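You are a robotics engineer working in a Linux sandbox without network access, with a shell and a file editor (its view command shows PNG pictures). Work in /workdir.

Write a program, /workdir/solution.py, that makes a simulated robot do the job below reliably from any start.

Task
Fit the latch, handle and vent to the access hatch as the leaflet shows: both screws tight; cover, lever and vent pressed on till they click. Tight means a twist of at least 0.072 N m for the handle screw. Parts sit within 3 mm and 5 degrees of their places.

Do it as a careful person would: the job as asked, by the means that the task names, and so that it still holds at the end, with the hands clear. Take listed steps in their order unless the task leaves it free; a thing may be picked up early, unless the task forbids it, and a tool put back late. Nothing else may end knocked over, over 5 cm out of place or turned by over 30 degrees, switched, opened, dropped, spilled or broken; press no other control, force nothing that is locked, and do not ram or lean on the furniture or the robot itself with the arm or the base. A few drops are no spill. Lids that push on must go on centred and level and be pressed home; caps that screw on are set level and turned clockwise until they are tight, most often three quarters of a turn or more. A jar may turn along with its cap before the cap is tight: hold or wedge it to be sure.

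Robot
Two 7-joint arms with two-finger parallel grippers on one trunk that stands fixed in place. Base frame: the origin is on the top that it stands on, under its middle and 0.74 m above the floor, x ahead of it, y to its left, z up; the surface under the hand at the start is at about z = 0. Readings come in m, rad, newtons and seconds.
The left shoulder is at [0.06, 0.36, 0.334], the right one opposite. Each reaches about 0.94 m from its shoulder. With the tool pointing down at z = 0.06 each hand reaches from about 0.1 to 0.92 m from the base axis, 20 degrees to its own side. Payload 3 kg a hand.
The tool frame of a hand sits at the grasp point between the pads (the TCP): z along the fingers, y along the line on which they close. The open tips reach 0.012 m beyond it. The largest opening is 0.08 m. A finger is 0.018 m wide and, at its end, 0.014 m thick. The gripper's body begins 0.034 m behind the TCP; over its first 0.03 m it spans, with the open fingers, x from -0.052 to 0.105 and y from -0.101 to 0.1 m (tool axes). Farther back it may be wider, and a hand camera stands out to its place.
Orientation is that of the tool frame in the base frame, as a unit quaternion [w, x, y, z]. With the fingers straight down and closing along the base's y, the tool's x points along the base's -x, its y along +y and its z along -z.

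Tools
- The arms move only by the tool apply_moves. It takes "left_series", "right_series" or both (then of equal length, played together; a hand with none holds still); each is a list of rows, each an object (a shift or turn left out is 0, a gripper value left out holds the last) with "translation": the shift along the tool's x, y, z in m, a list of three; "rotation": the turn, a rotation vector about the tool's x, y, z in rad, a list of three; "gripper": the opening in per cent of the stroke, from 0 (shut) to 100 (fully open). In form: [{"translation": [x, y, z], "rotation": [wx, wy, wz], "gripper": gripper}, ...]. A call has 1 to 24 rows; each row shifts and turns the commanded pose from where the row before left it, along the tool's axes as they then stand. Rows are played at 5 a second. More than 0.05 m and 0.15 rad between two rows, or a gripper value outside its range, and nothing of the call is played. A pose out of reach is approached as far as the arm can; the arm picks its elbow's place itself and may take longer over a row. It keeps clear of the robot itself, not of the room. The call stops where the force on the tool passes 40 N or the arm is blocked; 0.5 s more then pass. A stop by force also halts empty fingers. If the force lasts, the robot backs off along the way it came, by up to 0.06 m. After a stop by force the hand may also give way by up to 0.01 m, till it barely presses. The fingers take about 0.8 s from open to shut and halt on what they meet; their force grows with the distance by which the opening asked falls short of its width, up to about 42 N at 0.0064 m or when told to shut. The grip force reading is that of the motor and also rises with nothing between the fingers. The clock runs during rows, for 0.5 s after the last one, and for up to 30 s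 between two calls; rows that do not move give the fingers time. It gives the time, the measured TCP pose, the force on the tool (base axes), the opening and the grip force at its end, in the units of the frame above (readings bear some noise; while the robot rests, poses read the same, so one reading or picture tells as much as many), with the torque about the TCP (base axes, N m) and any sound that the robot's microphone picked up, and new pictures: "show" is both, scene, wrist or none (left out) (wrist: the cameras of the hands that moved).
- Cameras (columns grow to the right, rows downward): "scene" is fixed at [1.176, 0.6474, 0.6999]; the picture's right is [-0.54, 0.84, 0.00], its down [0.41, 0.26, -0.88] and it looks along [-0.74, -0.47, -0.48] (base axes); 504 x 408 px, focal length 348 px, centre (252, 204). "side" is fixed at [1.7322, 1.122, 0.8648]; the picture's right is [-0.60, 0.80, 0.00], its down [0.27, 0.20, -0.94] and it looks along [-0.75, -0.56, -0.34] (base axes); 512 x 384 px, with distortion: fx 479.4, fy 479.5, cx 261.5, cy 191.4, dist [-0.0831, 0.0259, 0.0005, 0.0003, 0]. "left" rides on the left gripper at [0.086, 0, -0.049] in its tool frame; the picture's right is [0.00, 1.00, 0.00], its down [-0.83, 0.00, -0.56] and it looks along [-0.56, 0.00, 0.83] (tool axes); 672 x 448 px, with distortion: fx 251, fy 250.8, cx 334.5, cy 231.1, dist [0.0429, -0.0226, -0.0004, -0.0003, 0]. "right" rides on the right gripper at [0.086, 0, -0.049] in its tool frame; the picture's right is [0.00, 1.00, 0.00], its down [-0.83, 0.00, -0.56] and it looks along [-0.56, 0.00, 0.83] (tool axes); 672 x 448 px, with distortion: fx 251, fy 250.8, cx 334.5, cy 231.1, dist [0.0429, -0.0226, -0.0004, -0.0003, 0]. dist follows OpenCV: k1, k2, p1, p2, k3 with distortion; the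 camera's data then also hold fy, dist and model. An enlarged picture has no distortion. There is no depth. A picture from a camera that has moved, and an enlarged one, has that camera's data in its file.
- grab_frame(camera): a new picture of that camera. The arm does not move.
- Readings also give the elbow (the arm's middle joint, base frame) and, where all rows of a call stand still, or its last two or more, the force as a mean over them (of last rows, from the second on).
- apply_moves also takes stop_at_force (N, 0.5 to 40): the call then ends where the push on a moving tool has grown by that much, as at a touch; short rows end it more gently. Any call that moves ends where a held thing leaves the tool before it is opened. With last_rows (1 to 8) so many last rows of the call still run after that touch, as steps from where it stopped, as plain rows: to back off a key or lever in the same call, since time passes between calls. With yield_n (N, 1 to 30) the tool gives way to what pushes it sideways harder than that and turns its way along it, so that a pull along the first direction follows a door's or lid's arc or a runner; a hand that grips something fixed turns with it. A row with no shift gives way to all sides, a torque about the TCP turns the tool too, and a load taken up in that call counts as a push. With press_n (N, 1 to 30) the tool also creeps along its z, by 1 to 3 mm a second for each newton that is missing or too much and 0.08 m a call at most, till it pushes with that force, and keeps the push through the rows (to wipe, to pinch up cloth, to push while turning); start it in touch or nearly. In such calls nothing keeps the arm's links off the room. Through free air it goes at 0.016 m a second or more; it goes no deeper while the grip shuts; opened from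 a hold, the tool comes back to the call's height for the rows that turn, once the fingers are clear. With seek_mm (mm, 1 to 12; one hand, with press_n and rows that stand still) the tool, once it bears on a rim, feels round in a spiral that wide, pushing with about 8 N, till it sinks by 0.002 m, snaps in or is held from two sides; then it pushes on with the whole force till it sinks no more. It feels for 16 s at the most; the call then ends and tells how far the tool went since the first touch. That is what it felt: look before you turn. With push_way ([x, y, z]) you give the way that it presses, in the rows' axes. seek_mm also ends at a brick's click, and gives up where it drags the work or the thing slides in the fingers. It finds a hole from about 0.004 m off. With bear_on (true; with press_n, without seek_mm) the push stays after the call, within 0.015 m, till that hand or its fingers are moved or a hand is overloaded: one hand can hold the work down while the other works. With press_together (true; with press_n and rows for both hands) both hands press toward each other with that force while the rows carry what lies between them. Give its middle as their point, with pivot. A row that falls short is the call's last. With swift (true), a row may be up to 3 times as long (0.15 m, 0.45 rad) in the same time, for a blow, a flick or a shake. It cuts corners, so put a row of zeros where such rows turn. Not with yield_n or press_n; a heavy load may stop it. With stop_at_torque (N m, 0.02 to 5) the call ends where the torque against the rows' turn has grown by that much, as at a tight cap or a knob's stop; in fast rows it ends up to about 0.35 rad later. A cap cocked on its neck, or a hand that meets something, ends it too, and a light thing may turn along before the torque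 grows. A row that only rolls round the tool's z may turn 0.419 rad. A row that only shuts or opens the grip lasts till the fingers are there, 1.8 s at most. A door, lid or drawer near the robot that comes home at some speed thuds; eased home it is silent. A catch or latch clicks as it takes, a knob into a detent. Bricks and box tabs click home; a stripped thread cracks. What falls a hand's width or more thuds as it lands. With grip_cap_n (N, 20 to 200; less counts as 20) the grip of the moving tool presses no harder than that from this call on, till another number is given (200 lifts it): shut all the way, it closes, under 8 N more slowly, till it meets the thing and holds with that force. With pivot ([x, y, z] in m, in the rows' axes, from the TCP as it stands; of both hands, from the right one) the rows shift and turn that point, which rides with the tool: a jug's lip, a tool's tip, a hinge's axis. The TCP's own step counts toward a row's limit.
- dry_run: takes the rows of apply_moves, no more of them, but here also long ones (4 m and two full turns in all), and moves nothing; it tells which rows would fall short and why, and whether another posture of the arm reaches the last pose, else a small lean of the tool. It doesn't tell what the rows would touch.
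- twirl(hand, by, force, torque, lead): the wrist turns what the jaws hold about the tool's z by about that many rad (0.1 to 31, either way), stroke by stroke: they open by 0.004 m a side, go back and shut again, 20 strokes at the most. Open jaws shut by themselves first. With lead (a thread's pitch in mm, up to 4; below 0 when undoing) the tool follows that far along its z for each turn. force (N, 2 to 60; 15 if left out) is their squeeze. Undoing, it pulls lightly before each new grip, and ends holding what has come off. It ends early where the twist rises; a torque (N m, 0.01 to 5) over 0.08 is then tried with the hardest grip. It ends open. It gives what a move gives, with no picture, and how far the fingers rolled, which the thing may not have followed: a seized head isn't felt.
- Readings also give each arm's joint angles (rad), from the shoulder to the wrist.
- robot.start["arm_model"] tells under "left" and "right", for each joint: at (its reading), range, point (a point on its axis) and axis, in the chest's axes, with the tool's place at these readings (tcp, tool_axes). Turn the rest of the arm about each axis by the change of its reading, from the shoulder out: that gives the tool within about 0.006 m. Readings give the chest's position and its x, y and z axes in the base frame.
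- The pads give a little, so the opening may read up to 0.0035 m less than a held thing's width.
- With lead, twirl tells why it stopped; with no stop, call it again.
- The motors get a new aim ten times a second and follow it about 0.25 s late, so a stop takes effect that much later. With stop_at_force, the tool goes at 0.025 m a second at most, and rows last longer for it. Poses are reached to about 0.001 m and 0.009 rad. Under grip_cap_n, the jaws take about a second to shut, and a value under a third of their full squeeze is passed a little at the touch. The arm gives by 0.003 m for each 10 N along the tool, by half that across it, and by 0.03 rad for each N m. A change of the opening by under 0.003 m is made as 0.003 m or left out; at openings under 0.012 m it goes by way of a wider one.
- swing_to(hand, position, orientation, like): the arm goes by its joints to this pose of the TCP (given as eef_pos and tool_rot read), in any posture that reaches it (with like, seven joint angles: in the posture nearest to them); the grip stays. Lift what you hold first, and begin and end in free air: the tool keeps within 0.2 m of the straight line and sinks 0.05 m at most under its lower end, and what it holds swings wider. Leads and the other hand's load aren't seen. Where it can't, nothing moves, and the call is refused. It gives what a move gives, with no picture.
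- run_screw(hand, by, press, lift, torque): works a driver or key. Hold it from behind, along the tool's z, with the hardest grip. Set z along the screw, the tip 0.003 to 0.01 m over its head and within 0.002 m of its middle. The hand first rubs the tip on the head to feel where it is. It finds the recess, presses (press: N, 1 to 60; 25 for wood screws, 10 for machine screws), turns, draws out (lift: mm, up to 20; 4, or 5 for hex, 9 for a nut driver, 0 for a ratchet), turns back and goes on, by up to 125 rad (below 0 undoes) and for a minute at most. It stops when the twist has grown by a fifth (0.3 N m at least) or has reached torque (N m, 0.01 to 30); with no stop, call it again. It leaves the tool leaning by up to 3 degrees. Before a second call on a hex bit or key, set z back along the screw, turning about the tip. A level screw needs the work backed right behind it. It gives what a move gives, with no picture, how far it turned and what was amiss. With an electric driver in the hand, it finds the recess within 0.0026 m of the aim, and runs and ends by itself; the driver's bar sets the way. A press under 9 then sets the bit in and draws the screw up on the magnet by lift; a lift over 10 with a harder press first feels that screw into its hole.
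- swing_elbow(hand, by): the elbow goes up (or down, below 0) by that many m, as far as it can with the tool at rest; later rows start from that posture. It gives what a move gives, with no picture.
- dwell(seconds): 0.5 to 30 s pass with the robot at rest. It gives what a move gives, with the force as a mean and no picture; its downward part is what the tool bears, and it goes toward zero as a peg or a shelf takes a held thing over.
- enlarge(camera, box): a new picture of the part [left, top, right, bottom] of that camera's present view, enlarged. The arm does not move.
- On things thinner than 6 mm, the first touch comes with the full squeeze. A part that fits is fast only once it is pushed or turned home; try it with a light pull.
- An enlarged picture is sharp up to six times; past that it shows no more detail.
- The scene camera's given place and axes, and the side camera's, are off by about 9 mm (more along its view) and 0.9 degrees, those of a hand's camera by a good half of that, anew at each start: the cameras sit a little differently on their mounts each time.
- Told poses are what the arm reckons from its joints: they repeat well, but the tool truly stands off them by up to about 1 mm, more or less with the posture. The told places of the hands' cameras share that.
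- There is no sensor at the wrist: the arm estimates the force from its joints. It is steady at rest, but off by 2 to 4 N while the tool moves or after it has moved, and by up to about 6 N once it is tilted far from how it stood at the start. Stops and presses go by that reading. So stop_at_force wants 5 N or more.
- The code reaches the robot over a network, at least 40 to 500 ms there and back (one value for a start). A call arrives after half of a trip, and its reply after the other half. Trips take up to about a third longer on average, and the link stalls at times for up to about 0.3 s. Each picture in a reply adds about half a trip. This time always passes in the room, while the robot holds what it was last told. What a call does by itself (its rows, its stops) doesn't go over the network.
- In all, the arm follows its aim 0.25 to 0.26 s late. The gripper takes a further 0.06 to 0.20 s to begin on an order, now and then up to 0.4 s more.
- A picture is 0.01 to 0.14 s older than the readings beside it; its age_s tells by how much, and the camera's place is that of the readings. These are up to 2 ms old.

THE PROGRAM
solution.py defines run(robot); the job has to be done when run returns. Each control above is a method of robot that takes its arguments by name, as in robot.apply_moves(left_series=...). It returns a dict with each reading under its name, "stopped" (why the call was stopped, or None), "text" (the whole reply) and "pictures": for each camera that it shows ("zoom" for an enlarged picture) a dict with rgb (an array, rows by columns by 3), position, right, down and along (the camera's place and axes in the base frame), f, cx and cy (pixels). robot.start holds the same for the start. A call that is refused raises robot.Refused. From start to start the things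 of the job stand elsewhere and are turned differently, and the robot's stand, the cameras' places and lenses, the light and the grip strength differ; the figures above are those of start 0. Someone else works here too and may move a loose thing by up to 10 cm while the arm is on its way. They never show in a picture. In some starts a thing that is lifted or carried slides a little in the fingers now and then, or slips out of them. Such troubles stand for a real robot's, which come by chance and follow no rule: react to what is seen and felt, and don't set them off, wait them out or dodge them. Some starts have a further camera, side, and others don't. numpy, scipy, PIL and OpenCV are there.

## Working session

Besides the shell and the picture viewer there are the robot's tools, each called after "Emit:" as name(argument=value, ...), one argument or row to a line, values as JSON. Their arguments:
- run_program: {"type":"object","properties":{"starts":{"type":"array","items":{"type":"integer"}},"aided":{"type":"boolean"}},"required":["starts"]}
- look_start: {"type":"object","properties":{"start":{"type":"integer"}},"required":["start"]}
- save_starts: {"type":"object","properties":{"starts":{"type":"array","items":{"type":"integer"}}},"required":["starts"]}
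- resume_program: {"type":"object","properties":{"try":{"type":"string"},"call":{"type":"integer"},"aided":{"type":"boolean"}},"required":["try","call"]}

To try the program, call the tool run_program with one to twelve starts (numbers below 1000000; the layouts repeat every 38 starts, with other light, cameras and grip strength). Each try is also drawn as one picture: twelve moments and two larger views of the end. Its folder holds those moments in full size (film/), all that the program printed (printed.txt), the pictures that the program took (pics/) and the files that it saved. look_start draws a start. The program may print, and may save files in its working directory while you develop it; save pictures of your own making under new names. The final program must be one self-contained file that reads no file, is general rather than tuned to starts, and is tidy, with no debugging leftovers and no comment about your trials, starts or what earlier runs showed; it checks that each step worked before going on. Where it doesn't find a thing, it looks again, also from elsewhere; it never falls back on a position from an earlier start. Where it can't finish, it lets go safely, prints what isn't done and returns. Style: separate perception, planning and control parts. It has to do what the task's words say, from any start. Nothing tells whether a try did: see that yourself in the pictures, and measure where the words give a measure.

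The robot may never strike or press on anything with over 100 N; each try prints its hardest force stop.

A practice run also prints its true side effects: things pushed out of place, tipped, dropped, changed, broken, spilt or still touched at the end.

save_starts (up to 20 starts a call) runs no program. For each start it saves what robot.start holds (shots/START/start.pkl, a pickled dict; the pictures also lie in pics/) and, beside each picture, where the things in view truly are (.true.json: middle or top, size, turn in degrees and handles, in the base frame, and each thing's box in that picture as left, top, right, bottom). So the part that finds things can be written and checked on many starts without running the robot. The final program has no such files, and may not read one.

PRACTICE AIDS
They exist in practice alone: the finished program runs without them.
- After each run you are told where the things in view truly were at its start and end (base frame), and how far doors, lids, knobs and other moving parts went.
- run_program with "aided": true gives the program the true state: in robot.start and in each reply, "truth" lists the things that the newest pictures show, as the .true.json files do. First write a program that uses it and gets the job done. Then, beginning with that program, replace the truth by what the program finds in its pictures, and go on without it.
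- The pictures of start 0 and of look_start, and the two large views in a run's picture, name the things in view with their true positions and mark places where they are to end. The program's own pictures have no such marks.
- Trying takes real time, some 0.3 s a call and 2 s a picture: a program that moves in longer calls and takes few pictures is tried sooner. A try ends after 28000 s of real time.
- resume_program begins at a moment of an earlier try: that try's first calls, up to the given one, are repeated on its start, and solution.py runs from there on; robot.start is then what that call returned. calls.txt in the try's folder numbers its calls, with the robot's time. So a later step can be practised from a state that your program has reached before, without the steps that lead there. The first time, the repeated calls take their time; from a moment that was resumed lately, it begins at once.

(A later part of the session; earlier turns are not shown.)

```bash
cd /workdir; cat src/a_geometry.py src/b_models.py src/b_parts.py
```

```text
"""Fits the latch, handle and vent to the access hatch, in the order of the leaflet.

The file has five parts: geometry, models, perception, planning and control, followed by the job.
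Lengths are in metres, angles in radians, and poses are 4 x 4 matrices.
"""
import collections
import functools
import itertools
import math

import cv2
import numpy as np
from scipy import ndimage
from scipy.sparse import csgraph
from scipy.spatial.transform import Rotation

MM = 0.001
DEG = math.pi / 180
EX, EY, EZ = np.eye(3)


# ======================================================================================
# Geometry
# ======================================================================================

def unit(v):
    v = np.asarray(v, float)
    return v / np.maximum(np.linalg.norm(v, axis=-1, keepdims=True), 1e-12)


def skew(v):
    return np.array([[0, -v[2], v[1]], [v[2], 0, -v[0]], [-v[1], v[0], 0]])


def rotations(axis, angles):
    """Rotation matrices about one axis, for an array of angles."""
    k = skew(axis)
    angles = np.asarray(angles, float)[..., None, None]
    return np.eye(3) + np.sin(angles) * k + (1 - np.cos(angles)) * (k @ k)


def rotation_of(vector):
    angle = float(np.linalg.norm(vector))
    return rotations(np.asarray(vector) / angle, angle) if angle > 1e-12 else np.eye(3)


def vector_of(rotation):
    return Rotation.from_matrix(rotation).as_rotvec()


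def frame(position=(0, 0, 0), rotation=None):
    pose = np.eye(4)
    pose[:3, 3] = position
    if rotation is not None:
        pose[:3, :3] = rotation
    return pose


def shift(x=0.0, y=0.0, z=0.0):
    return frame((x, y, z))


def turn(axis, angle):
    return frame(rotation=rotations(axis, angle))


def flat(x, y, z, yaw):
    return frame((x, y, z), rotations(EZ, yaw))


def inverse(pose):
    return frame(-pose[:3, :3].T @ pose[:3, 3], pose[:3, :3].T)


def moved(pose, offset):
    """The pose shifted along the axes that it is given in."""
    return frame(pose[:3, 3] + offset, pose[:3, :3])


def apply(pose, points):
    return np.asarray(points, float) @ pose[:3, :3].T + pose[:3, 3]


def place_of(pose):
    return pose[:3, 3].copy()


def yaw_of(pose):
    return math.atan2(pose[1, 0], pose[0, 0])


def wrap(angle):
    return (angle + math.pi) % (2 * math.pi) - math.pi


def bearing(azimuth, slant):
    """The direction that leans from straight up toward the azimuth."""
    return np.array([math.sin(slant) * math.cos(azimuth), math.sin(slant) * math.sin(azimuth), math.cos(slant)])


def angle_between(a, b):
    return math.acos(float(np.clip(unit(a) @ unit(b), -1, 1)))


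def difference(a, b):
    """Distance and angle between two poses."""
    cosine = (np.trace(a[:3, :3].T @ b[:3, :3]) - 1) / 2
    return float(np.linalg.norm(a[:3, 3] - b[:3, 3])), math.acos(float(np.clip(cosine, -1, 1)))


def blend(a, b, share):
    step = vector_of(a[:3, :3].T @ b[:3, :3]) * share
    return frame(a[:3, 3] + (b[:3, 3] - a[:3, 3]) * share, a[:3, :3] @ rotation_of(step))


def axes_from(z, y):
    """The rotation whose z axis is z and whose y axis is as near to y as it can be."""
    z = unit(z)
    x = unit(np.cross(y, z))
    return np.column_stack([x, np.cross(z, x), z])


# ======================================================================================
# Models of the things (all sizes in this part are given in millimetres)
# ======================================================================================

class Shape:
    """A thing's solids, for clearance and hiding, and points along its edges, for matching pictures.

    An edge point has a tangent, the normals of the two faces that meet there, the radius to which
    the edge is rounded, and the direction in which the picture is known to be darker (or zeros).
    """

    def __init__(self, spacing=2.0):
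        self.spacing = spacing * MM
        self.solids = []
        self.edges = np.zeros((0, 16))
        self.owners = []

    def add_edges(self, points, tangents, first, second, radius=0.0, darker=(0, 0, 0)):
        columns = [np.broadcast_to(c, points.shape) for c in (points, tangents, first, second, darker)]
        self.edges = np.vstack([self.edges, np.column_stack(columns + [np.full(len(points), radius)])])
        self.owners += [len(self.solids) - 1] * len(points)

    def add_line(self, a, b, first, second, radius=0.0, darker=(0, 0, 0)):
        count = max(2, round(np.linalg.norm(b - a) / self.spacing))
        points = a + np.outer((np.arange(count) + 0.5) / count, b - a)
        self.add_edges(points, unit(b - a), first, second, radius, darker)

    def circle(self, pose, radius):
        count = max(12, round(2 * math.pi * radius / self.spacing))
        outward = rotations(EZ, np.arange(count) * 2 * math.pi / count)[:, :, 0] @ pose[:3, :3].T
        return pose[:3, 3] + radius * outward, np.cross(pose[:3, 2], outward), outward

    def box(self, xs, ys, zs, radius=0.0, drawn=True, rotation=None):
        low, high = np.array([xs, ys, zs]).T * MM
        pose, half = frame((low + high) / 2, rotation), (high - low) / 2
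        self.solids.append((False, pose, half))
        core = half - radius * MM
        for i, j, k in ((0, 1, 2), (1, 2, 0), (2, 0, 1)) if drawn else ():
            for first, second in itertools.product((pose[:3, j], -pose[:3, j]), (pose[:3, k], -pose[:3, k])):
                middle, along = pose[:3, 3] + first * core[j] + second * core[k], pose[:3, i] * core[i]
                self.add_line(middle - along, middle + along, first, second, radius * MM)
        return self

    def cylinder(self, diameter, zs, centre=(0, 0), radius=0.0, rims=(-1, 1), drawn=True):
        size, half = diameter * MM / 2, (zs[1] - zs[0]) * MM / 2
        pose = shift(centre[0] * MM, centre[1] * MM, (zs[0] + zs[1]) * MM / 2)
        self.solids.append((True, pose, np.array([size, size, half])))
        if drawn:
            along = EZ * (half - radius * MM)
            for end in rims:
                points, tangents, outward = self.circle(moved(pose, end * along), size - radius * MM)
                self.add_edges(points, tangents, outward, end * EZ, radius * MM)
            for first, second in itertools.product((EX, -EX), (EY, -EY)):
                self.add_line(pose[:3, 3] - along, pose[:3, 3] + along, first, second, size)
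        return self

    def ring(self, centre, diameter, up=1, dark=1):
        """A circle on a level face; dark is 1 where it is darker inside, -1 where outside."""
        points, tangents, outward = self.circle(frame(np.array(centre) * MM), diameter * MM / 2)
        self.add_edges(points, tangents, up * EZ, up * EZ, darker=-dark * outward)
        return self

    def square(self, centre, size, normal=EZ, dark=1):
        axes = axes_from(normal, EY if abs(normal[2]) else EZ)
        centre, (u, v) = np.array(centre) * MM, (axes[:, :2] * np.array(size) * MM / 2).T
        for out, along in ((u, v), (-u, v), (v, u), (-v, u)):
            self.add_line(centre + out - along, centre + out + along, normal, normal, darker=-dark * unit(out))
        return self

    def finish(self):
        """Drops the edges that lie inside or against another solid."""
        points, _, first, second, _, radius = self.columns()
        surface = points + unit(first + second) * (radius[:, None] + 0.2 * MM)
        buried = np.zeros(len(points), bool)
        for index, (is_round, pose, half) in enumerate(self.solids):
            buried |= is_inside(is_round, half, apply(inverse(pose), surface)) & (np.array(self.owners) != index)
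        self.edges = self.edges[~buried | np.all(first == second, 1)]
        return self

    def columns(self):
        e = self.edges
        return e[:, 0:3], e[:, 3:6], e[:, 6:9], e[:, 9:12], e[:, 12:15], e[:, 15]

    def placed(self, pose):
        return [(is_round, pose @ own, half) for is_round, own, half in self.solids]

    def corners(self):
        """Points that span the thing's convex hull."""
        signs = np.array(list(itertools.product((-1, 1), repeat=3)))
        rim = rotations(EZ, np.arange(16) * math.pi / 8)[:, :, 0]
        return np.vstack([apply(pose, (np.vstack([rim + EZ, rim - EZ]) if is_round else signs) * half)
                          for is_round, pose, half in self.solids])


def is_inside(is_round, half, points):
    inside = np.all(np.abs(points) <= half, -1)
    return inside & (np.hypot(points[..., 0], points[..., 1]) <= half[0]) if is_round else inside


class Kind:
    """A sort of part: its shape, its symmetries, where it can be pinched and how it can lie.

    A pinch is a point, the line along which the fingers close, the width there, and how far
    the tips have to reach past the point for a safe hold (below zero they may stay short of it).
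    A round part is the same after any turn about its z axis.
    """

    def __init__(self, name, shape, pinches=(), turns=1, is_round=False, ups=(EZ,), others=()):
        self.name, self.shape, self.is_round = name, shape.finish(), is_round
        self.pinches = [(np.array(point) * MM, unit(axis), width * MM, past * MM) for point, axis, width, past in pinches]
        self.turns, turns = turns, 24 if is_round else turns
        self.symmetries = [other @ turn(EZ, 2 * math.pi * i / turns) for other in (np.eye(4), *others)
                           for i in range(turns)]
        self.corners = shape.corners()
        self.middle = (self.corners.min(0) + self.corners.max(0)) / 2
        self.radius = np.linalg.norm(self.corners - self.middle, axis=1).max()
        self.ups = [unit(up) for up in ups]

    def lying(self, up, x, y, yaw, level=0.0):
        """The pose in which the part rests on a level top with that side up and its middle over x, y."""
        rotation = rotations(EZ, yaw) @ axes_from(up, EY if abs(up[1]) < 0.9 else EZ).T
        middle = rotation @ self.middle
        return frame((x - middle[0], y - middle[1], level - (self.corners @ up).min()), rotation)


HATCH_TOP = 55 * MM
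SPINDLE_AXIS = shift(-62 * MM, 38 * MM)
VENT_AXIS = shift(62 * MM, -22 * MM)
SCREW_PITCH = 19.5 * MM
# The walls around the vent's hole by which the hatch can be dragged: where, along which yaw, how thick.
HATCH_WALLS = (((0.1037, -0.022, 0.05), 90 * DEG, 42.5 * MM), ((0.062, -0.0733, 0.05), 0.0, 61.5 * MM))


def hatch_shape():
    shape = Shape(3).box((-125, 125), (-95, 95), (15, 55))
    shape.square((-62, 38, 55), (53.4, 53.4)).ring((-62, 38, 52.5), 25.2).ring((62, -22, 55), 45)
    shape.ring((-81.5, 38, 52.5), 5.6).ring((-42.5, 38, 52.5), 5.6).square((-62, 95, 33), (21.6, 20), EY)
    for xs in ((-109, -43), (43, 109)):
        shape.box(xs, (-104, -95), (15, 57), drawn=False)
    return shape.box((-123, 123), (-93, 93), (0, 15), drawn=False)


def latch_shape():
    shape = Shape(1.5).box((-10, 10), (-19, 57.3), (0, 18.4)).box((-28, 28), (57.3, 60.3), (0, 18.4), 0.3)
    shape.box((-7, 7), (58.3, 71), (2.7, 15.7), 2.3)
    return shape.square((0, 0, 18.4), (9.6, 9.6)).square((0, 0, 0), (9.6, 9.6), -EZ)


def plate_shape():
    shape = Shape(1.5).box((-26, 26), (-26, 26), (0, 9.8))
    for z, up in ((9.8, 1), (0, -1)):
        shape.ring((0, 0, z), 13.2, up).ring((-19.5, 0, z), 6, up).ring((19.5, 0, z), 6, up)
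    return shape


def vent_shape():
    shape = Shape(2).cylinder(58, (12, 20.7)).cylinder(43, (0, 12))
    for index, diameter in enumerate((46, 40, 34, 28, 22, 16, 10, 5)):
        shape.ring((0, 0, 20.7), diameter, dark=(-1) ** index)
    return shape


def cover_shape():
    return Shape(1.5).box((-29.5, 29.5), (-29.5, 29.5), (0, 14.8), 0.4).ring((0, 0, 14.8), 15)


def cassette_shape():
    return Shape(1.2).cylinder(24, (0, 9.5)).ring((0, 0, 9.5), 15).ring((0, 0, 0), 15, -1)


def screw_shape():
    return Shape(0.8).cylinder(9.3, (0, 3.6), radius=0.8).cylinder(4.7, (-22, 0), radius=0.9, rims=(-1,))


def lever_shape():
    shape = Shape(2).cylinder(20, (1.2, 42.8)).cylinder(16, (0, 44.8), drawn=False)
    shape.ring((0, 0, 44.8), 16, dark=0).ring((0, 0, 0), 18, -1, 0).square((0, 0, 0), (8.8, 8.8), -EZ)
    shape.box((0, 111.6), (-9, 9), (30.2, 43.3), 3.2)
    for side in (1, -1):
        shape.square((59.6, 0, 36.75 + 6.55 * side), (99.2, 13.2), side * EZ, 0)
        shape.square((59.6, 9 * side, 36.75), (99.2, 8.3), side * EY, 0)
    return shape


def driver_shape():
    """Its origin is the tip of the bit."""
    shape = Shape(3).box((-20.7, 20.7), (-20.7, 20.7), (109, 220), 5).cylinder(27, (86, 110), rims=())
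    return shape.cylinder(6.9, (0, 87), rims=()).box((-5, 5), (-20, 26), (97, 107), drawn=False)


HATCH = Kind("hatch", hatch_shape())
LATCH = Kind("latch", latch_shape(), [((0, 43, 9.2), EX, 20, -4.5), ((0, 25, 9.2), EZ, 18.4, -4.5),
                                      ((0, 26, 9.2), EX, 20, -4.5)],
             ups=(EZ, -EZ, (0.972, -0.236, 0), (-0.972, -0.236, 0)))
SPINDLE = Kind("spindle", Shape(1.5).box((-4, 4), (-4, 4), (-36, 36), 0.5),
               [((0, 0, 27), EY, 8, 2), ((0, 0, 0), EY, 8, 1)], turns=4, ups=(EX,), others=[turn(EX, math.pi)])
CASSETTE = Kind("cassette", cassette_shape(), [((0, 0, 4.75), EY, 24, -0.5), ((0, 0, 4.75), EZ, 9.5, 0)],
                is_round=True, ups=(EZ, EX), others=[shift(z=9.5 * MM) @ turn(EX, math.pi)])
PLATE = Kind("plate", plate_shape(), [((0, 0, 4.9), EY, 52, -1.5), ((0, 0, 4.9), EX, 52, -1.5)], turns=2,
             ups=(EZ, -EZ, EX, EY))
SCREW = Kind("screw", screw_shape(), [((0, 0, 1.8), EY, 9.3, 2.5), ((0, 0, -9.1), (0.108, 0, 0.994), 26.2, 2)],
             is_round=True, ups=((0.994, 0, -0.108), EX))
COVER = Kind("cover", cover_shape(), [((0, 0, 7.4), EY, 59, -3.5)], turns=4, ups=(EZ, -EZ, EX))
LEVER = Kind("lever", lever_shape(), [((0, 0, 10), EX, 20, 2), ((0, 0, 18), EY, 20, 2)]
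             + [((x, 0, 36.75), *across) for x in (38, 23, 56, 76) for across in ((EY, 18, -1.5), (EZ, 13.1, -3))],
             ups=(EY, -EY, -EZ))
VENT = Kind("vent", vent_shape(), [((0, 0, 16.3), EY, 58, -0.5)], is_round=True, ups=(EZ, -EZ))
DRIVER = Kind("driver", driver_shape(), [((0, 0, 192), EY, 41.4, 9), ((0, 0, 192), EX, 41.4, 9)])

# Where each part goes, in the leaflet's order: its place in the hatch's frame, how far short of
# that place the fingers let go of it, and the straight way by which it gets that far.
Seat = collections.namedtuple("Seat", "name kind home short way")
SEATS = [Seat(name, kind, home, np.array(short) * MM, np.array(way) * MM) for name, kind, home, short, way in (
    ("latch", LATCH, shift(-62 * MM, 37.7 * MM, 23.5 * MM), (0, 27, 0), (0, -58, 0)),
    ("spindle", SPINDLE, SPINDLE_AXIS @ shift(z=54 * MM), (0, 0, 0), (0, 0, -42)),
    ("cassette", CASSETTE, SPINDLE_AXIS @ shift(z=42 * MM), (0, 0, 9.3), (0, 0, -43)),
    ("rose plate", PLATE, SPINDLE_AXIS @ shift(z=52.5 * MM), (0, 0, 0), (0, 0, -42)),
    ("first screw", SCREW, SPINDLE_AXIS @ shift(-SCREW_PITCH, 0, 62.3 * MM), (0, 0, 14), (0, 0, -12)),
    ("second screw", SCREW, SPINDLE_AXIS @ shift(SCREW_PITCH, 0, 62.3 * MM), (0, 0, 14), (0, 0, -12)),
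    ("rose cover", COVER, SPINDLE_AXIS @ shift(z=55 * MM), (0, 0, 1), (0, 0, -39)),
    ("lever", LEVER, SPINDLE_AXIS @ flat(0, 0, 70 * MM, -90 * DEG), (0, 0, 5), (0, 0, -20)),
    ("vent", VENT, VENT_AXIS @ shift(z=43 * MM), (0, 0, 2), (0, 0, -15)))]


def holders_shape():
    """The blocks that hold driver, spindle and lever. The origin is on the bench under the driver."""
    shape = Shape(2.5).box((-52.7, 52.7), (-35, 35), (0, 70)).ring((0, 0, 70), 11)
    shape.box((-45, 71), (101.3, 141.3), (0, 20)).ring((-32, 121.3, 20), 12.5)
    shape.ring((10, 121.3, 20), 6.5).ring((52, 121.3, 20), 6.5)
    shape.box((-25, 94), (188.2, 217.8), (0, 12), 2.5).box((82.3, 94), (188.2, 217.8), (9, 42), 2.5)
    return shape.box((-14.4, -6.6), (199, 206.8), (12, 28), 0.5).finish()


def leaflet_shape():
    """The leaflet on its stand, seen from the same origin as the holders."""
    shape = Shape().box((18, 452), (-330, -100), (58, 74), drawn=False)
    for xs in ((24, 62), (406, 444)):
        shape.box(xs, (-330, -115), (0, 60), drawn=False)
    return shape.box((21, 449), (-373, -43), (195, 211), drawn=False, rotation=rotations(EX, -54 * DEG))


def surroundings_shape():
    """The bench, and with room to spare what stands beside the work."""
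    shape = Shape().box((-900, 1500), (-900, 900), (-100, 0), drawn=False)
    shape.box((10, 462), (-560, -285), (0, 350), drawn=False)
    return shape.box((575, 1100), (-900, -80), (0, 900), drawn=False).box((600, 1100), (-80, 270), (0, 60), drawn=False)


def landmarks_shape():
    """What shows the bench from afar: the holders, the driver in its holder and the leaflet."""
    shape, page = holders_shape(), Shape(12).box((26, 446), (-353, -47), (196, 200), rotation=rotations(EX, -54 * DEG))
    shape.edges = np.vstack([shape.edges, DRIVER.shape.edges, page.edges])
    shape.solids += DRIVER.shape.solids + page.solids
    return shape


HOLDERS = holders_shape()
LANDMARKS = landmarks_shape()
LEAFLET = leaflet_shape()
SURROUNDINGS = surroundings_shape()
DRIVER_IN_HOLDER = shift(z=6 * MM)
SPINDLE_IN_HOLDER = shift(-32 * MM, 121.3 * MM, 40 * MM)


def hand_shape(opening):
    """The gripper in the tool frame. The first four solids are the pads."""
    shape, half = Shape(), opening / MM / 2
    for x, zs, ys in ((6, (-6, 12), (0, 14)), (9, (-6, 9), (0, 14)),
                      (10, (-14, -6), (3, 20)), (10.5, (-34, -14), (8, 26))):
        for side in (-1, 1):
            shape.box((-x, x), sorted(side * (half + y) for y in ys), zs, drawn=False)
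    for xs, y, zs in (((-22, 22), 103, (-64, -34)), ((-32, 32), 104, (-104, -56)), ((-53, -28), 18, (-84, -43)),
                      ((28, 72), 8, (-104, -68)), ((-46, 46), 100, (-152, -104))):
        shape.box(xs, (-y, y), zs, drawn=False)
    shape.box((73, 98), (-18, 18), (-80, -52), drawn=False, rotation=rotations(EY, -34 * DEG))
    return shape.cylinder(96, (-200, -152), drawn=False)
```

```bash
cd /workdir; cat src/e_planning.py src/f_choices.py
```

```text
# ======================================================================================
# Planning: clearance and routes
# ======================================================================================

class Trouble(Exception):
    """A step did not work as it was planned."""


class Dropped(Trouble):
    """What the hand held has left it."""


class Lost(Trouble):
    """A thing was not found, wherever it was looked for."""


class Thing:
    """A part with its last known pose, which is None while it is lost or held."""

    def __init__(self, name, kind, pose=None, seat=None):
        self.name, self.kind, self.pose, self.seat = name, kind, pose, seat
        self.fitted = False
        self.was_held = False
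        self.last_place = None

    @property
    def middle(self):
        return apply(self.pose, self.kind.middle)


class World:
    """What is known about the room."""

    MAST = (False, shift(-0.03, 0, 0.5), np.array([0.11, 0.07, 0.5]))
    UNSEEN = (False, shift(0.85, 0, 0), np.array([0.65, 1.2, 0.37]))
    BENCH_TOP = np.array([[-0.2, -0.1], [0.57, 0.27]])

    def __init__(self):
        self.bench = None
        self.is_surveyed = False
        self.hatch, self.driver = Thing("hatch", HATCH), Thing("driver", DRIVER)
        self.parts = [Thing(seat.name, seat.kind, seat=seat) for seat in SEATS]
        self.things = [self.hatch, self.driver, *self.parts]
        self.arms = {}

    def riders(self):
        """The parts that are in or on the hatch."""
        return [part for part in self.parts if part.fitted or part.pose is not None
                and is_inside(False, np.array([0.125, 0.095, 0.2]), apply(inverse(self.hatch.pose), part.middle))]

    def loose(self):
        return [part for part in self.parts if part.pose is not None and not part.fitted]

    def move_hatch(self, pose):
        for part in self.riders():
            part.pose = pose @ inverse(self.hatch.pose) @ part.pose
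        self.hatch.pose = pose

    def shapes(self, without=()):
        """The holders and the things, each with its pose."""
        fixed = [] if self.bench is None else [(HOLDERS, self.bench), (LEAFLET, self.bench)]
        return fixed + [(t.kind.shape, t.pose) for t in self.things if t.pose is not None and t not in without]

    def solids(self, without=()):
        return [solid for shape, pose in self.shapes(without) for solid in shape.placed(pose)]

    def obstacles(self, side, without=()):
        fixed = [self.UNSEEN] if self.bench is None else SURROUNDINGS.placed(self.bench)
        if self.bench is not None and not self.is_surveyed:
            fixed.append((True, self.bench, np.array([0.06, 0.06, 0.24])))
        others = [solid for other, solids in self.arms.items() if other != side for solid in solids]
        return Solids(fixed + [self.MAST] + others + self.solids(without))

    def overhang(self, points):
        """How far points lie beyond the edge of the bench."""
        local = apply(inverse(self.bench), points)[..., :2]
        return np.maximum(self.BENCH_TOP[0] - local, local - self.BENCH_TOP[1]).max(-1)


class Solids:
    """Boxes and cylinders, with the distances of other things from them."""

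    def __init__(self, placed):
        self.round, self.poses, self.halves = (np.array(column) for column in zip(*placed))
        self.spans = self.extents(slice(None), self.poses[:, :3, :3])

    def distances(self, points):
        axes = self.poses[:, :3, :3]
        local = points @ np.hstack(list(axes)) - np.einsum("oj,oji->oi", self.poses[:, :3, 3], axes).ravel()
        local = np.abs(local).reshape(points.shape[:-1] + (-1, 3))
        local[..., self.round, 0] = np.hypot(local[..., self.round, 0], local[..., self.round, 1])
        local[..., self.round, 1] = 0
        beyond = local - self.halves
        return np.linalg.norm(np.maximum(beyond, 0), axis=-1) + np.minimum(beyond.max(-1), 0)

    def extents(self, index, axes):
        """How far solids reach along axes that are given in their own frames."""
        sizes = np.abs(axes) * self.halves[index, None]
        return sizes[..., 2] + np.where(self.round[index, None], np.hypot(sizes[..., 0], sizes[..., 1]),
                                        sizes[..., 0] + sizes[..., 1])

    def lowest(self, poses):
        """The height of our lowest point, for each pose that we may be put in."""
        placed = np.asarray(poses)[:, None] @ self.poses
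        return (placed[..., 2, 3] - self.extents(slice(None), placed[..., 2:3, :3])[..., 0]).min(1)

    def gaps(self, others, poses, far=0.03, enough=-np.inf):
        """For each pose of the other solids and each of these, at least how far it is from all of ours.

        A pose is not looked at further once one of its gaps is found to be under enough.
        """
        placed = np.asarray(poses)[:, None] @ others.poses
        centres, spans = placed[..., :3, 3], others.extents(slice(None), placed[..., :3, :3])
        gaps = np.full(placed.shape[:2], far)
        for o, pose in enumerate(self.poses):
            offsets = centres - pose[:3, 3]
            n, k = np.nonzero(np.all(np.abs(offsets) - spans - self.spans[o] < gaps[..., None], -1)
                              & (gaps.min(1, keepdims=True) >= enough))
            if not len(n):
                continue
            theirs, offset = placed[n, k, :3, :3].transpose(0, 2, 1) @ pose[:3, :3], offsets[n, k] @ pose[:3, :3]
            apart = np.full(len(n), -np.inf)
            for axes_of in (self.face_axes, self.edge_axes):
                near = np.nonzero(apart < gaps[n, k])[0]
                if len(near):
                    axes = axes_of(theirs[near], offset[near])
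                    along = np.abs(axes @ offset[near, :, None])[..., 0] - self.extents([o], axes)
                    along -= others.extents(k[near], axes @ theirs[near].transpose(0, 2, 1))
                    apart[near] = np.maximum(apart[near], along.max(1))
            gaps[n, k] = np.minimum(gaps[n, k], apart)
        return gaps

    @staticmethod
    def face_axes(theirs, offset):
        radial = unit(offset[:, None] * (1, 1, 0) + 1e-7)
        return np.concatenate([np.broadcast_to(np.eye(3), theirs.shape), theirs, radial], 1)

    @staticmethod
    def edge_axes(theirs, _):
        return unit(np.concatenate([theirs @ skew(axis) for axis in np.eye(3)], 1) + 1e-7)


@functools.lru_cache(maxsize=None)
def hand_solids(millimetres):
    return Solids(hand_shape(millimetres * MM).solids)


class Space:
    """The room that one arm has, with its fingers at some opening and maybe a load between them.

    A load is a kind and its pose in the tool frame.
    """

    BODY_MARGIN = np.where(np.arange(len(hand_shape(0).solids)) < 8, 0, 2 * MM)
    ARM_MARGIN = 8 * MM
    FREE = 12 * MM
    CLUTTER = 56 * MM

    def __init__(self, world, arm, opening, load=None, without=()):
        self.world, self.arm, self.load = world, arm, load
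        self.obstacles = world.obstacles(arm.side, without)
        self.hand = hand_solids(round(opening / MM))
        self.carried = None if load is None else Solids(load[0].shape.placed(load[1]))

    def hand_gaps(self, poses):
        return (self.obstacles.gaps(self.hand, poses) - self.BODY_MARGIN).min(1)

    def gaps(self, poses):
        """The clearance in free air, which begins above whatever may lie on the bench unnoticed."""
        gaps = np.minimum(self.hand_gaps(poses), self.hand.lowest(poses) - self.CLUTTER)
        if self.load is not None:
            gaps = np.min([gaps, self.obstacles.gaps(self.carried, poses).min(1), self.carried.lowest(poses) - self.CLUTTER], 0)
        return gaps

    def arm_gaps(self, joints):
        """The clearance of the links from the room, and of forearm and hand from the arm's own foot."""
        arm, links = self.arm, self.arm.links(joints)
        centres, tools = arm.spheres(links), links[:, 7] @ arm.tool
        moving, lower, outer = arm.sphere_links >= 2, arm.sphere_links <= 2, arm.sphere_links >= 5
        room = self.obstacles.distances(centres[:, moving]).min(-1) - arm.radii[moving]
        own = (np.linalg.norm(centres[:, outer, None] - centres[:, None, arm.sphere_links <= 1], axis=-1)
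               - arm.radii[outer, None] - arm.radii[arm.sphere_links <= 1])
        in_tool = (centres[:, lower] - tools[:, None, :3, 3]) @ tools[:, :3, :3]
        hand = self.hand.distances(in_tool).min(-1) - arm.radii[lower]
        return np.min([room.min(1), own.min((1, 2)), hand.min(1)], 0) - self.ARM_MARGIN

    def postures(self, *poses):
        """Postures at the first pose from which the arm can glide through the others, and their costs."""
        later = None
        for index, pose in reversed(list(enumerate(poses))):
            joints = self.arm.postures(pose)
            joints = joints[self.arm.slack(joints) > 0.04]
            joints = joints[self.arm_gaps(joints) > 0] if len(joints) else joints
            costs = self.arm.strain(joints)
            if later is not None and len(joints):
                distance, angle = difference(pose, poses[index + 1])
                steps = np.abs(joints[:, None] - later[0]).max(-1)
                costs = np.maximum(costs, np.where(steps < 0.2 + 6 * distance + 1.5 * angle, later[1], np.inf).min(1))
            later = joints[costs < np.inf], costs[costs < np.inf]
            if not len(later[0]):
                break
        return later

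    def best_posture(self, now, *poses):
        """The best of these postures for an arm that comes from the given one, and its cost."""
        joints, costs = self.postures(*poses)
        if not len(joints):
            return None, np.inf
        costs = costs + 0.3 * np.abs(joints - now).max(1) + 0.1 * np.linalg.norm(joints - now, axis=1)
        return joints[np.argmin(costs)], costs.min()

    def lifted(self, pose, least=0.0):
        """The pose raised till the hand is in free air, or None."""
        poses = np.array([moved(pose, EZ * height) for height in np.arange(least, least + 0.24, 0.01)])
        free = np.nonzero(self.gaps(poses) > self.FREE + 4 * MM)[0]
        return poses[free[0]] if len(free) else None

    def can_swing(self, a, b):
        shares = np.linspace(0, 1, 3 + int(np.abs(b - a).sum() / 0.06))
        joints = a + shares[:, None] * (b - a)
        tools = self.arm.links(joints)[:, 7] @ self.arm.tool
        places = tools[:, :3, 3]
        line = places[0] + shares[:, None] * (places[-1] - places[0])
        if np.linalg.norm(places - line, axis=1).max() > 0.16 or places[:, 2].min() < line[:, 2].min() - 0.04:
            return False
        if self.load is not None:
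            overhang, leans = self.world.overhang(places), np.arccos(-tools[:, 2, 2].clip(-1, 1))
            if overhang.max() > max(overhang[[0, -1]].max() + 5 * MM, -0.04):
                return False
            if leans.max() > leans[[0, -1]].max() + 25 * DEG:
                return False
        for gaps, wanted in ((self.gaps(tools), self.FREE), (self.arm_gaps(joints), 0)):
            if gaps.min() < min(wanted, gaps[0] - 1 * MM):
                return False
        return True

    def stops_between(self, a, b, random):
        """Postures that a route may pass through, in ever wider batches."""
        ends = [self.arm.forward(a), self.arm.forward(b)]
        for wide in (0, 0, 0.5, 1, 1, 1.5, 1.5):
            batch = []
            for share, height in itertools.product((0, 0.25, 0.5, 0.75, 1), (0.04, 0.12)):
                near = np.clip(a + share * (b - a) + random.normal(0, 0.5 * wide, 7), self.arm.low, self.arm.high)
                pose = self.arm.forward(near)
                pose[:3, 3] = blend(*ends, share)[:3, 3] + random.normal(0, 0.01 + 0.05 * wide, 3)
                pose[2, 3] = max(pose[2, 3], 0.05) + height * (1 + wide)
                pose = self.lifted(pose)
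                joints = [] if pose is None else self.postures(pose)[0]
                if len(joints):
                    batch.append(joints[np.argmin(np.linalg.norm(joints - near, axis=1))])
            yield batch

    def route(self, a, b):
        """The postures to swing through from a to b, or None."""
        if self.can_swing(a, b):
            return [b]
        nodes, checked = [a, b], {(0, 1): False}
        for batch in self.stops_between(a, b, np.random.default_rng(1)):
            nodes += batch
            heights = np.array([self.arm.forward(node)[2, 3] for node in nodes])
            costs = 0.8 + 1.35 * np.abs(np.array(nodes)[:, None] - nodes).max(-1) + 2 * heights
            while True:
                for edge, passable in checked.items():
                    costs[edge] = costs[edge] if passable else np.inf
                before = csgraph.dijkstra(costs, indices=0, return_predecessors=True)[1]
                if before[1] < 0:
                    break
                chain = [1]
                while chain[0]:
                    chain.insert(0, before[chain[0]])
                for i, j in zip(chain, chain[1:]):
                    if (i, j) not in checked:
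                        checked[i, j] = self.can_swing(nodes[i], nodes[j])
                    if not checked[i, j]:
                        break
                else:
                    return [nodes[i] for i in chain[1:]]
        return None


# ======================================================================================
# Planning: views and grasps
# ======================================================================================

def downward(yaw, pitch=0.0):
    """The tool pointing down with its camera facing along yaw; pitch turns the camera downward."""
    return rotations(EZ, yaw) @ rotations(EY, pitch) @ np.diag([-1.0, 1.0, -1.0])


def cheapest(space, now, options, count=1, limit=12):
    """Of options (cost, poses), so many of the best that the arm can reach, as (cost, poses, posture)."""
    found = []
    for cost, poses in sorted(options, key=lambda option: option[0]):
        if len(found) >= limit or len(found) >= count and cost >= found[count - 1][0]:
            break
        posture, strain = space.best_posture(now, *poses)
        if posture is not None:
            found = sorted([*found, (cost + strain, poses, posture)], key=lambda option: option[0])
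    return found[:count]


def plan_views(hand, points, distance, slant, earlier=(), azimuth=None, without=()):
    """Tool poses that show the points well, and from another side than earlier eyes did."""
    space, solids, middle = hand.space(), hand.world.solids(without), points.mean(0)
    offset = place_of(hand.told_mount)
    options = []
    for around, lean, scale in itertools.product(np.arange(16) * math.pi / 8, (0, -14 * DEG, 14 * DEG), (1, 1.4, 1.9)):
        way = bearing(around, slant + lean)
        eye = middle + way * distance * scale
        cost = 5 * hidden(points, eye, solids).mean() + abs(lean) + 1.5 * (scale - 1)
        cost += sum(4 * max(0.0, 0.8 - angle_between(way, other - middle)) for other in earlier)
        cost += 0 if azimuth is None else 2 * abs(wrap(around - azimuth))
        rotation = downward(around + math.pi, max(0.0, 26 * DEG - slant - lean) + min(0.0, 45 * DEG - slant - lean))
        pose = frame(eye - rotation @ offset, rotation)
        options.append((cost + 0.2 * difference(pose, hand.pose)[1], [pose]))
    free = space.gaps([poses[0] for _, poses in options]) > Space.FREE + 5 * MM
    return cheapest(space, hand.joints, itertools.compress(options, free), 4)


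def plan_rest(hand):
    """A pose high over the arm's own foot, out of the other arm's way."""
    side = np.sign(hand.arm.shoulder[1])
    return frame(hand.arm.shoulder + (0.27, 0.14 * side, 0.17), downward(0.5 * side))


class Grasps:
    """Ways to hold a part: tool poses in its frame, the points pinched, the widths there and costs."""

    TIP = 12 * MM

    def __init__(self, rows):
        self.poses, self.points, self.widths, self.costs = (np.array(column) for column in zip(*rows))

    @classmethod
    def in_use(cls, hand):
        return cls([(inverse(hand.load[1]), np.zeros(3), hand.opening + 1 * MM, 0.0)])


@functools.lru_cache(maxsize=None)
def grasps_of(kind):
    """All the ways to hold a kind of part in which only the pads touch it."""
    rows, own = [], Solids(kind.shape.solids)
    for rank, (point, axis, width, past) in enumerate(kind.pinches):
        spots = [(0, depth) for depth in np.linspace(3 * MM, Grasps.TIP - past, 7 if past < 9 * MM else 1)]
        spots += [(side * 4.5 * MM, depth * MM) for side in (-1, 1) for depth in (5, 8.4) if 0 < past < 9 * MM]
        poses, costs = [], []
        for sign, angle, (across, depth) in itertools.product((1, -1), np.arange(48) * 7.5 * DEG, spots):
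            rotation = rotations(axis, angle) @ axes_from(np.cross(axis, EY if axis[0] == 1 else EX), sign * axis)
            shallow = (depth - 3 * MM) / max(Grasps.TIP - past - 3 * MM, 1 * MM)
            poses.append(frame(point - rotation @ (across, 0, depth), rotation))
            costs.append(0.15 * rank + 0.8 * shallow ** 2 + 40 * abs(across))
        gaps = own.gaps(hand_solids(round(width / MM + 3)), poses)
        clear = (gaps[:, 4:].min(1) > 1 * MM) & (gaps[:, :4].min(1) > 0.8 * MM)
        rows += [(poses[i], point, width, costs[i]) for i in np.nonzero(clear)[0]]
    return Grasps(rows)


Reach = collections.namedtuple("Reach", "cost grasp held opening tool out over is_nudged")


class Access:
    """The ways in which a hand can get at a part that is at some pose, to take it or to leave it there.

    Empty, the hand comes from "out" or goes there; with the part it passes through "over".
    The part travels the given way for its last stretch. With a nudge, a turn about the vertical
    and a shift toward one finger, the hand stands off by so much and the closing fingers move the part.
    """

    def __init__(self, hand, kind, pose, play, without=(), way=-0.03 * EZ, grasps=None, wanted=True, nudge=(0, 0)):
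        self.hand, self.kind, self.pose, self.way, self.without = hand, kind, pose, way, without
        self.grasps = grasps = grasps or grasps_of(kind)
        self.part, self.solved, self.is_nudged = Solids(kind.shape.placed(pose)), {}, any(nudge)
        copies = pose @ np.array(kind.symmetries)
        upward = np.einsum("ci,gij->gcj", copies[:, 2, :3], grasps.poses[:, :3, :3])
        lean, roll = np.arccos(-upward[..., 2].clip(-1, 1)), np.arcsin(np.abs(upward[..., 1]).clip(0, 1))
        possible = (lean < 62 * DEG) & (roll < (8 if kind.is_round else 40) * DEG) & np.reshape(wanted, (-1, 1))
        self.grasp, self.copy = np.nonzero(possible)
        self.costs = 0.6 * (lean[possible] / (30 * DEG)) ** 2 + 2 * roll[possible]
        self.tools = copies[self.copy] @ grasps.poses[self.grasp]
        room = play + 2 * abs(nudge[1]) + min(2 * kind.radius, 0.06) * math.sin(abs(nudge[0]))
        self.openings = np.minimum(grasps.widths[self.grasp] + room, hand.FULL_OPENING)
        if self.is_nudged:
            points = np.einsum("nij,nj->ni", copies[self.copy, :3, :3], grasps.points[self.grasp]) + copies[self.copy, :3, 3]
            self.tools[:, :3, 3] -= points
            self.tools = turn(EZ, nudge[0]) @ self.tools
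            self.tools[:, :3, 3] += points + unit(self.tools[:, :3, 1] * (1, 1, 0)) * nudge[1]
        self.obstacles = hand.world.obstacles(hand.side, without)
        for opening in set(self.openings):
            these = np.nonzero(self.openings == opening)[0]
            self.costs[these] += self.tightness(opening, self.tools[these])
        self.priors = np.full(len(grasps.costs), np.inf)
        np.minimum.at(self.priors, self.grasp, self.costs)
        self.usable = self.priors < np.inf

    def tightness(self, opening, tools):
        fingers = hand_solids(round(opening / MM))
        gaps = self.obstacles.gaps(fingers, tools, 8 * MM, 0.0) - Space.BODY_MARGIN
        tips, body = gaps[:, :4].min(1), gaps[:, 4:].min(1)
        free = (tips > 0.5 * MM) & (body > 0)
        if self.is_nudged and free.any():
            free[free] = self.part.gaps(fingers, tools[free], 2 * MM).min(1) > 1.5 * MM
        return np.where(free, 0.4 * np.maximum(1 - tips / (2 * MM), 0) + 0.5 * np.maximum(1 - body / (6 * MM), 0), np.inf)

    def way_out(self, space, tool):
        """The poses by which the empty hand gets clear: straight up, or first back along the fingers."""
        for back in (0, 0.025, 0.045, 0.08):
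            turning = tool @ shift(z=-back)
            poses = [blend(tool, turning, share) for share in np.linspace(0, 1, 7)[1:-1]]
            poses += [moved(turning, EZ * height) for height in np.arange(0, 0.25, 0.01)]
            gaps = np.minimum(space.hand_gaps(poses), self.part.gaps(space.hand, poses).min(1))
            free = np.nonzero(np.minimum(gaps, space.hand.lowest(poses) - Space.CLUTTER)[8:] > Space.FREE + 4 * MM)[0]
            if len(free) and gaps[:8 + free[0]].min() > 0:
                return [turning, poses[8 + free[0]]] if back else [poses[8 + free[0]]]
        return None

    def way_over(self, space, tool):
        """The poses by which the hand gets clear with the part. It may brush what the part lay against."""
        start = moved(tool, -self.way)
        upright = self.way[2] < 0
        for back in (0, 0.025, 0.045, 0.08) if upright else (0,):
            lifted = tool if back else start
            turning = moved(lifted, EZ * 3 * MM) @ shift(z=-back) if back else start
            over = space.lifted(turning)
            if over is not None:
                poses = [blend(a, b, share) for a, b in ((tool, turning), (turning, over)) for share in np.arange(1, 9) / 8]
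                brushing = self.obstacles.gaps(space.carried, [tool, *poses]).min(1)
                if space.hand_gaps(poses).min() > -0.5 * MM and brushing.min() > min(brushing[0], 0) - 2 * MM:
                    return [turning, over]
        return None

    def reach(self, row):
        hand, index, tool = self.hand, self.grasp[row], self.tools[row]
        empty = Space(hand.world, hand.arm, self.openings[row], None, self.without)
        held = inverse(self.kind.symmetries[self.copy[row]] @ self.grasps.poses[index])
        loaded = Space(hand.world, hand.arm, self.grasps.widths[index], (self.kind, held), self.without)
        if self.is_nudged:
            before, after = (self.obstacles.gaps(loaded.carried, [pose]).min() for pose in (self.pose @ inverse(held), tool))
            if after < min(before, 0) - 1.5 * MM:
                return None
        if not len(empty.postures(tool)[0]):
            return None
        out = self.way_out(empty, tool)
        over = out and self.way_over(loaded, tool)
        if not over:
            return None
        cost = self.costs[row] + empty.best_posture(hand.joints, *out[::-1], tool, *over)[1]
        return Reach(cost, index, held, self.openings[row], tool, out, over, self.is_nudged) if cost < np.inf else None

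    def solve(self, index):
        """The best reach with one of the grasps, or None."""
        if index not in self.solved:
            rows, best = np.nonzero((self.grasp == index) & (self.costs < np.inf))[0], None
            priors = self.costs[rows] + [0.3 * difference(self.tools[row], self.hand.pose)[1] for row in rows]
            for prior, row in sorted(zip(priors, rows)):
                if best is not None and prior >= best.cost:
                    break
                reach = self.reach(row)
                best = reach if best is None or reach and reach.cost < best.cost else best
            self.solved[index] = best
        return self.solved[index]


def best_transfer(*accesses, patience=40):
    """The cost and the reaches of the best grasp that serves at all the places, or None."""
    grasps = accesses[0].grasps
    priors = grasps.costs + sum(access.priors for access in accesses)
    best, found = None, 0
    for _ in range(patience):
        index = np.argmin(priors)
        if priors[index] == np.inf or best is not None and (priors[index] > best[0] - 0.5 or found > 5):
            break
        reaches = list(itertools.takewhile(bool, (access.solve(index) for access in accesses)))
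        alike = np.einsum("gij,ij->g", grasps.poses[:, :3, :3], grasps.poses[index, :3, :3]) > 2.9
        priors[alike] += 0.05 if len(reaches) == len(accesses) else 0.7
        priors[index] = np.inf
        if len(reaches) == len(accesses):
            found += 1
            cost = grasps.costs[index] + sum(reach.cost for reach in reaches)
            best = (cost, *reaches) if best is None or cost < best[0] else best
    return best
```

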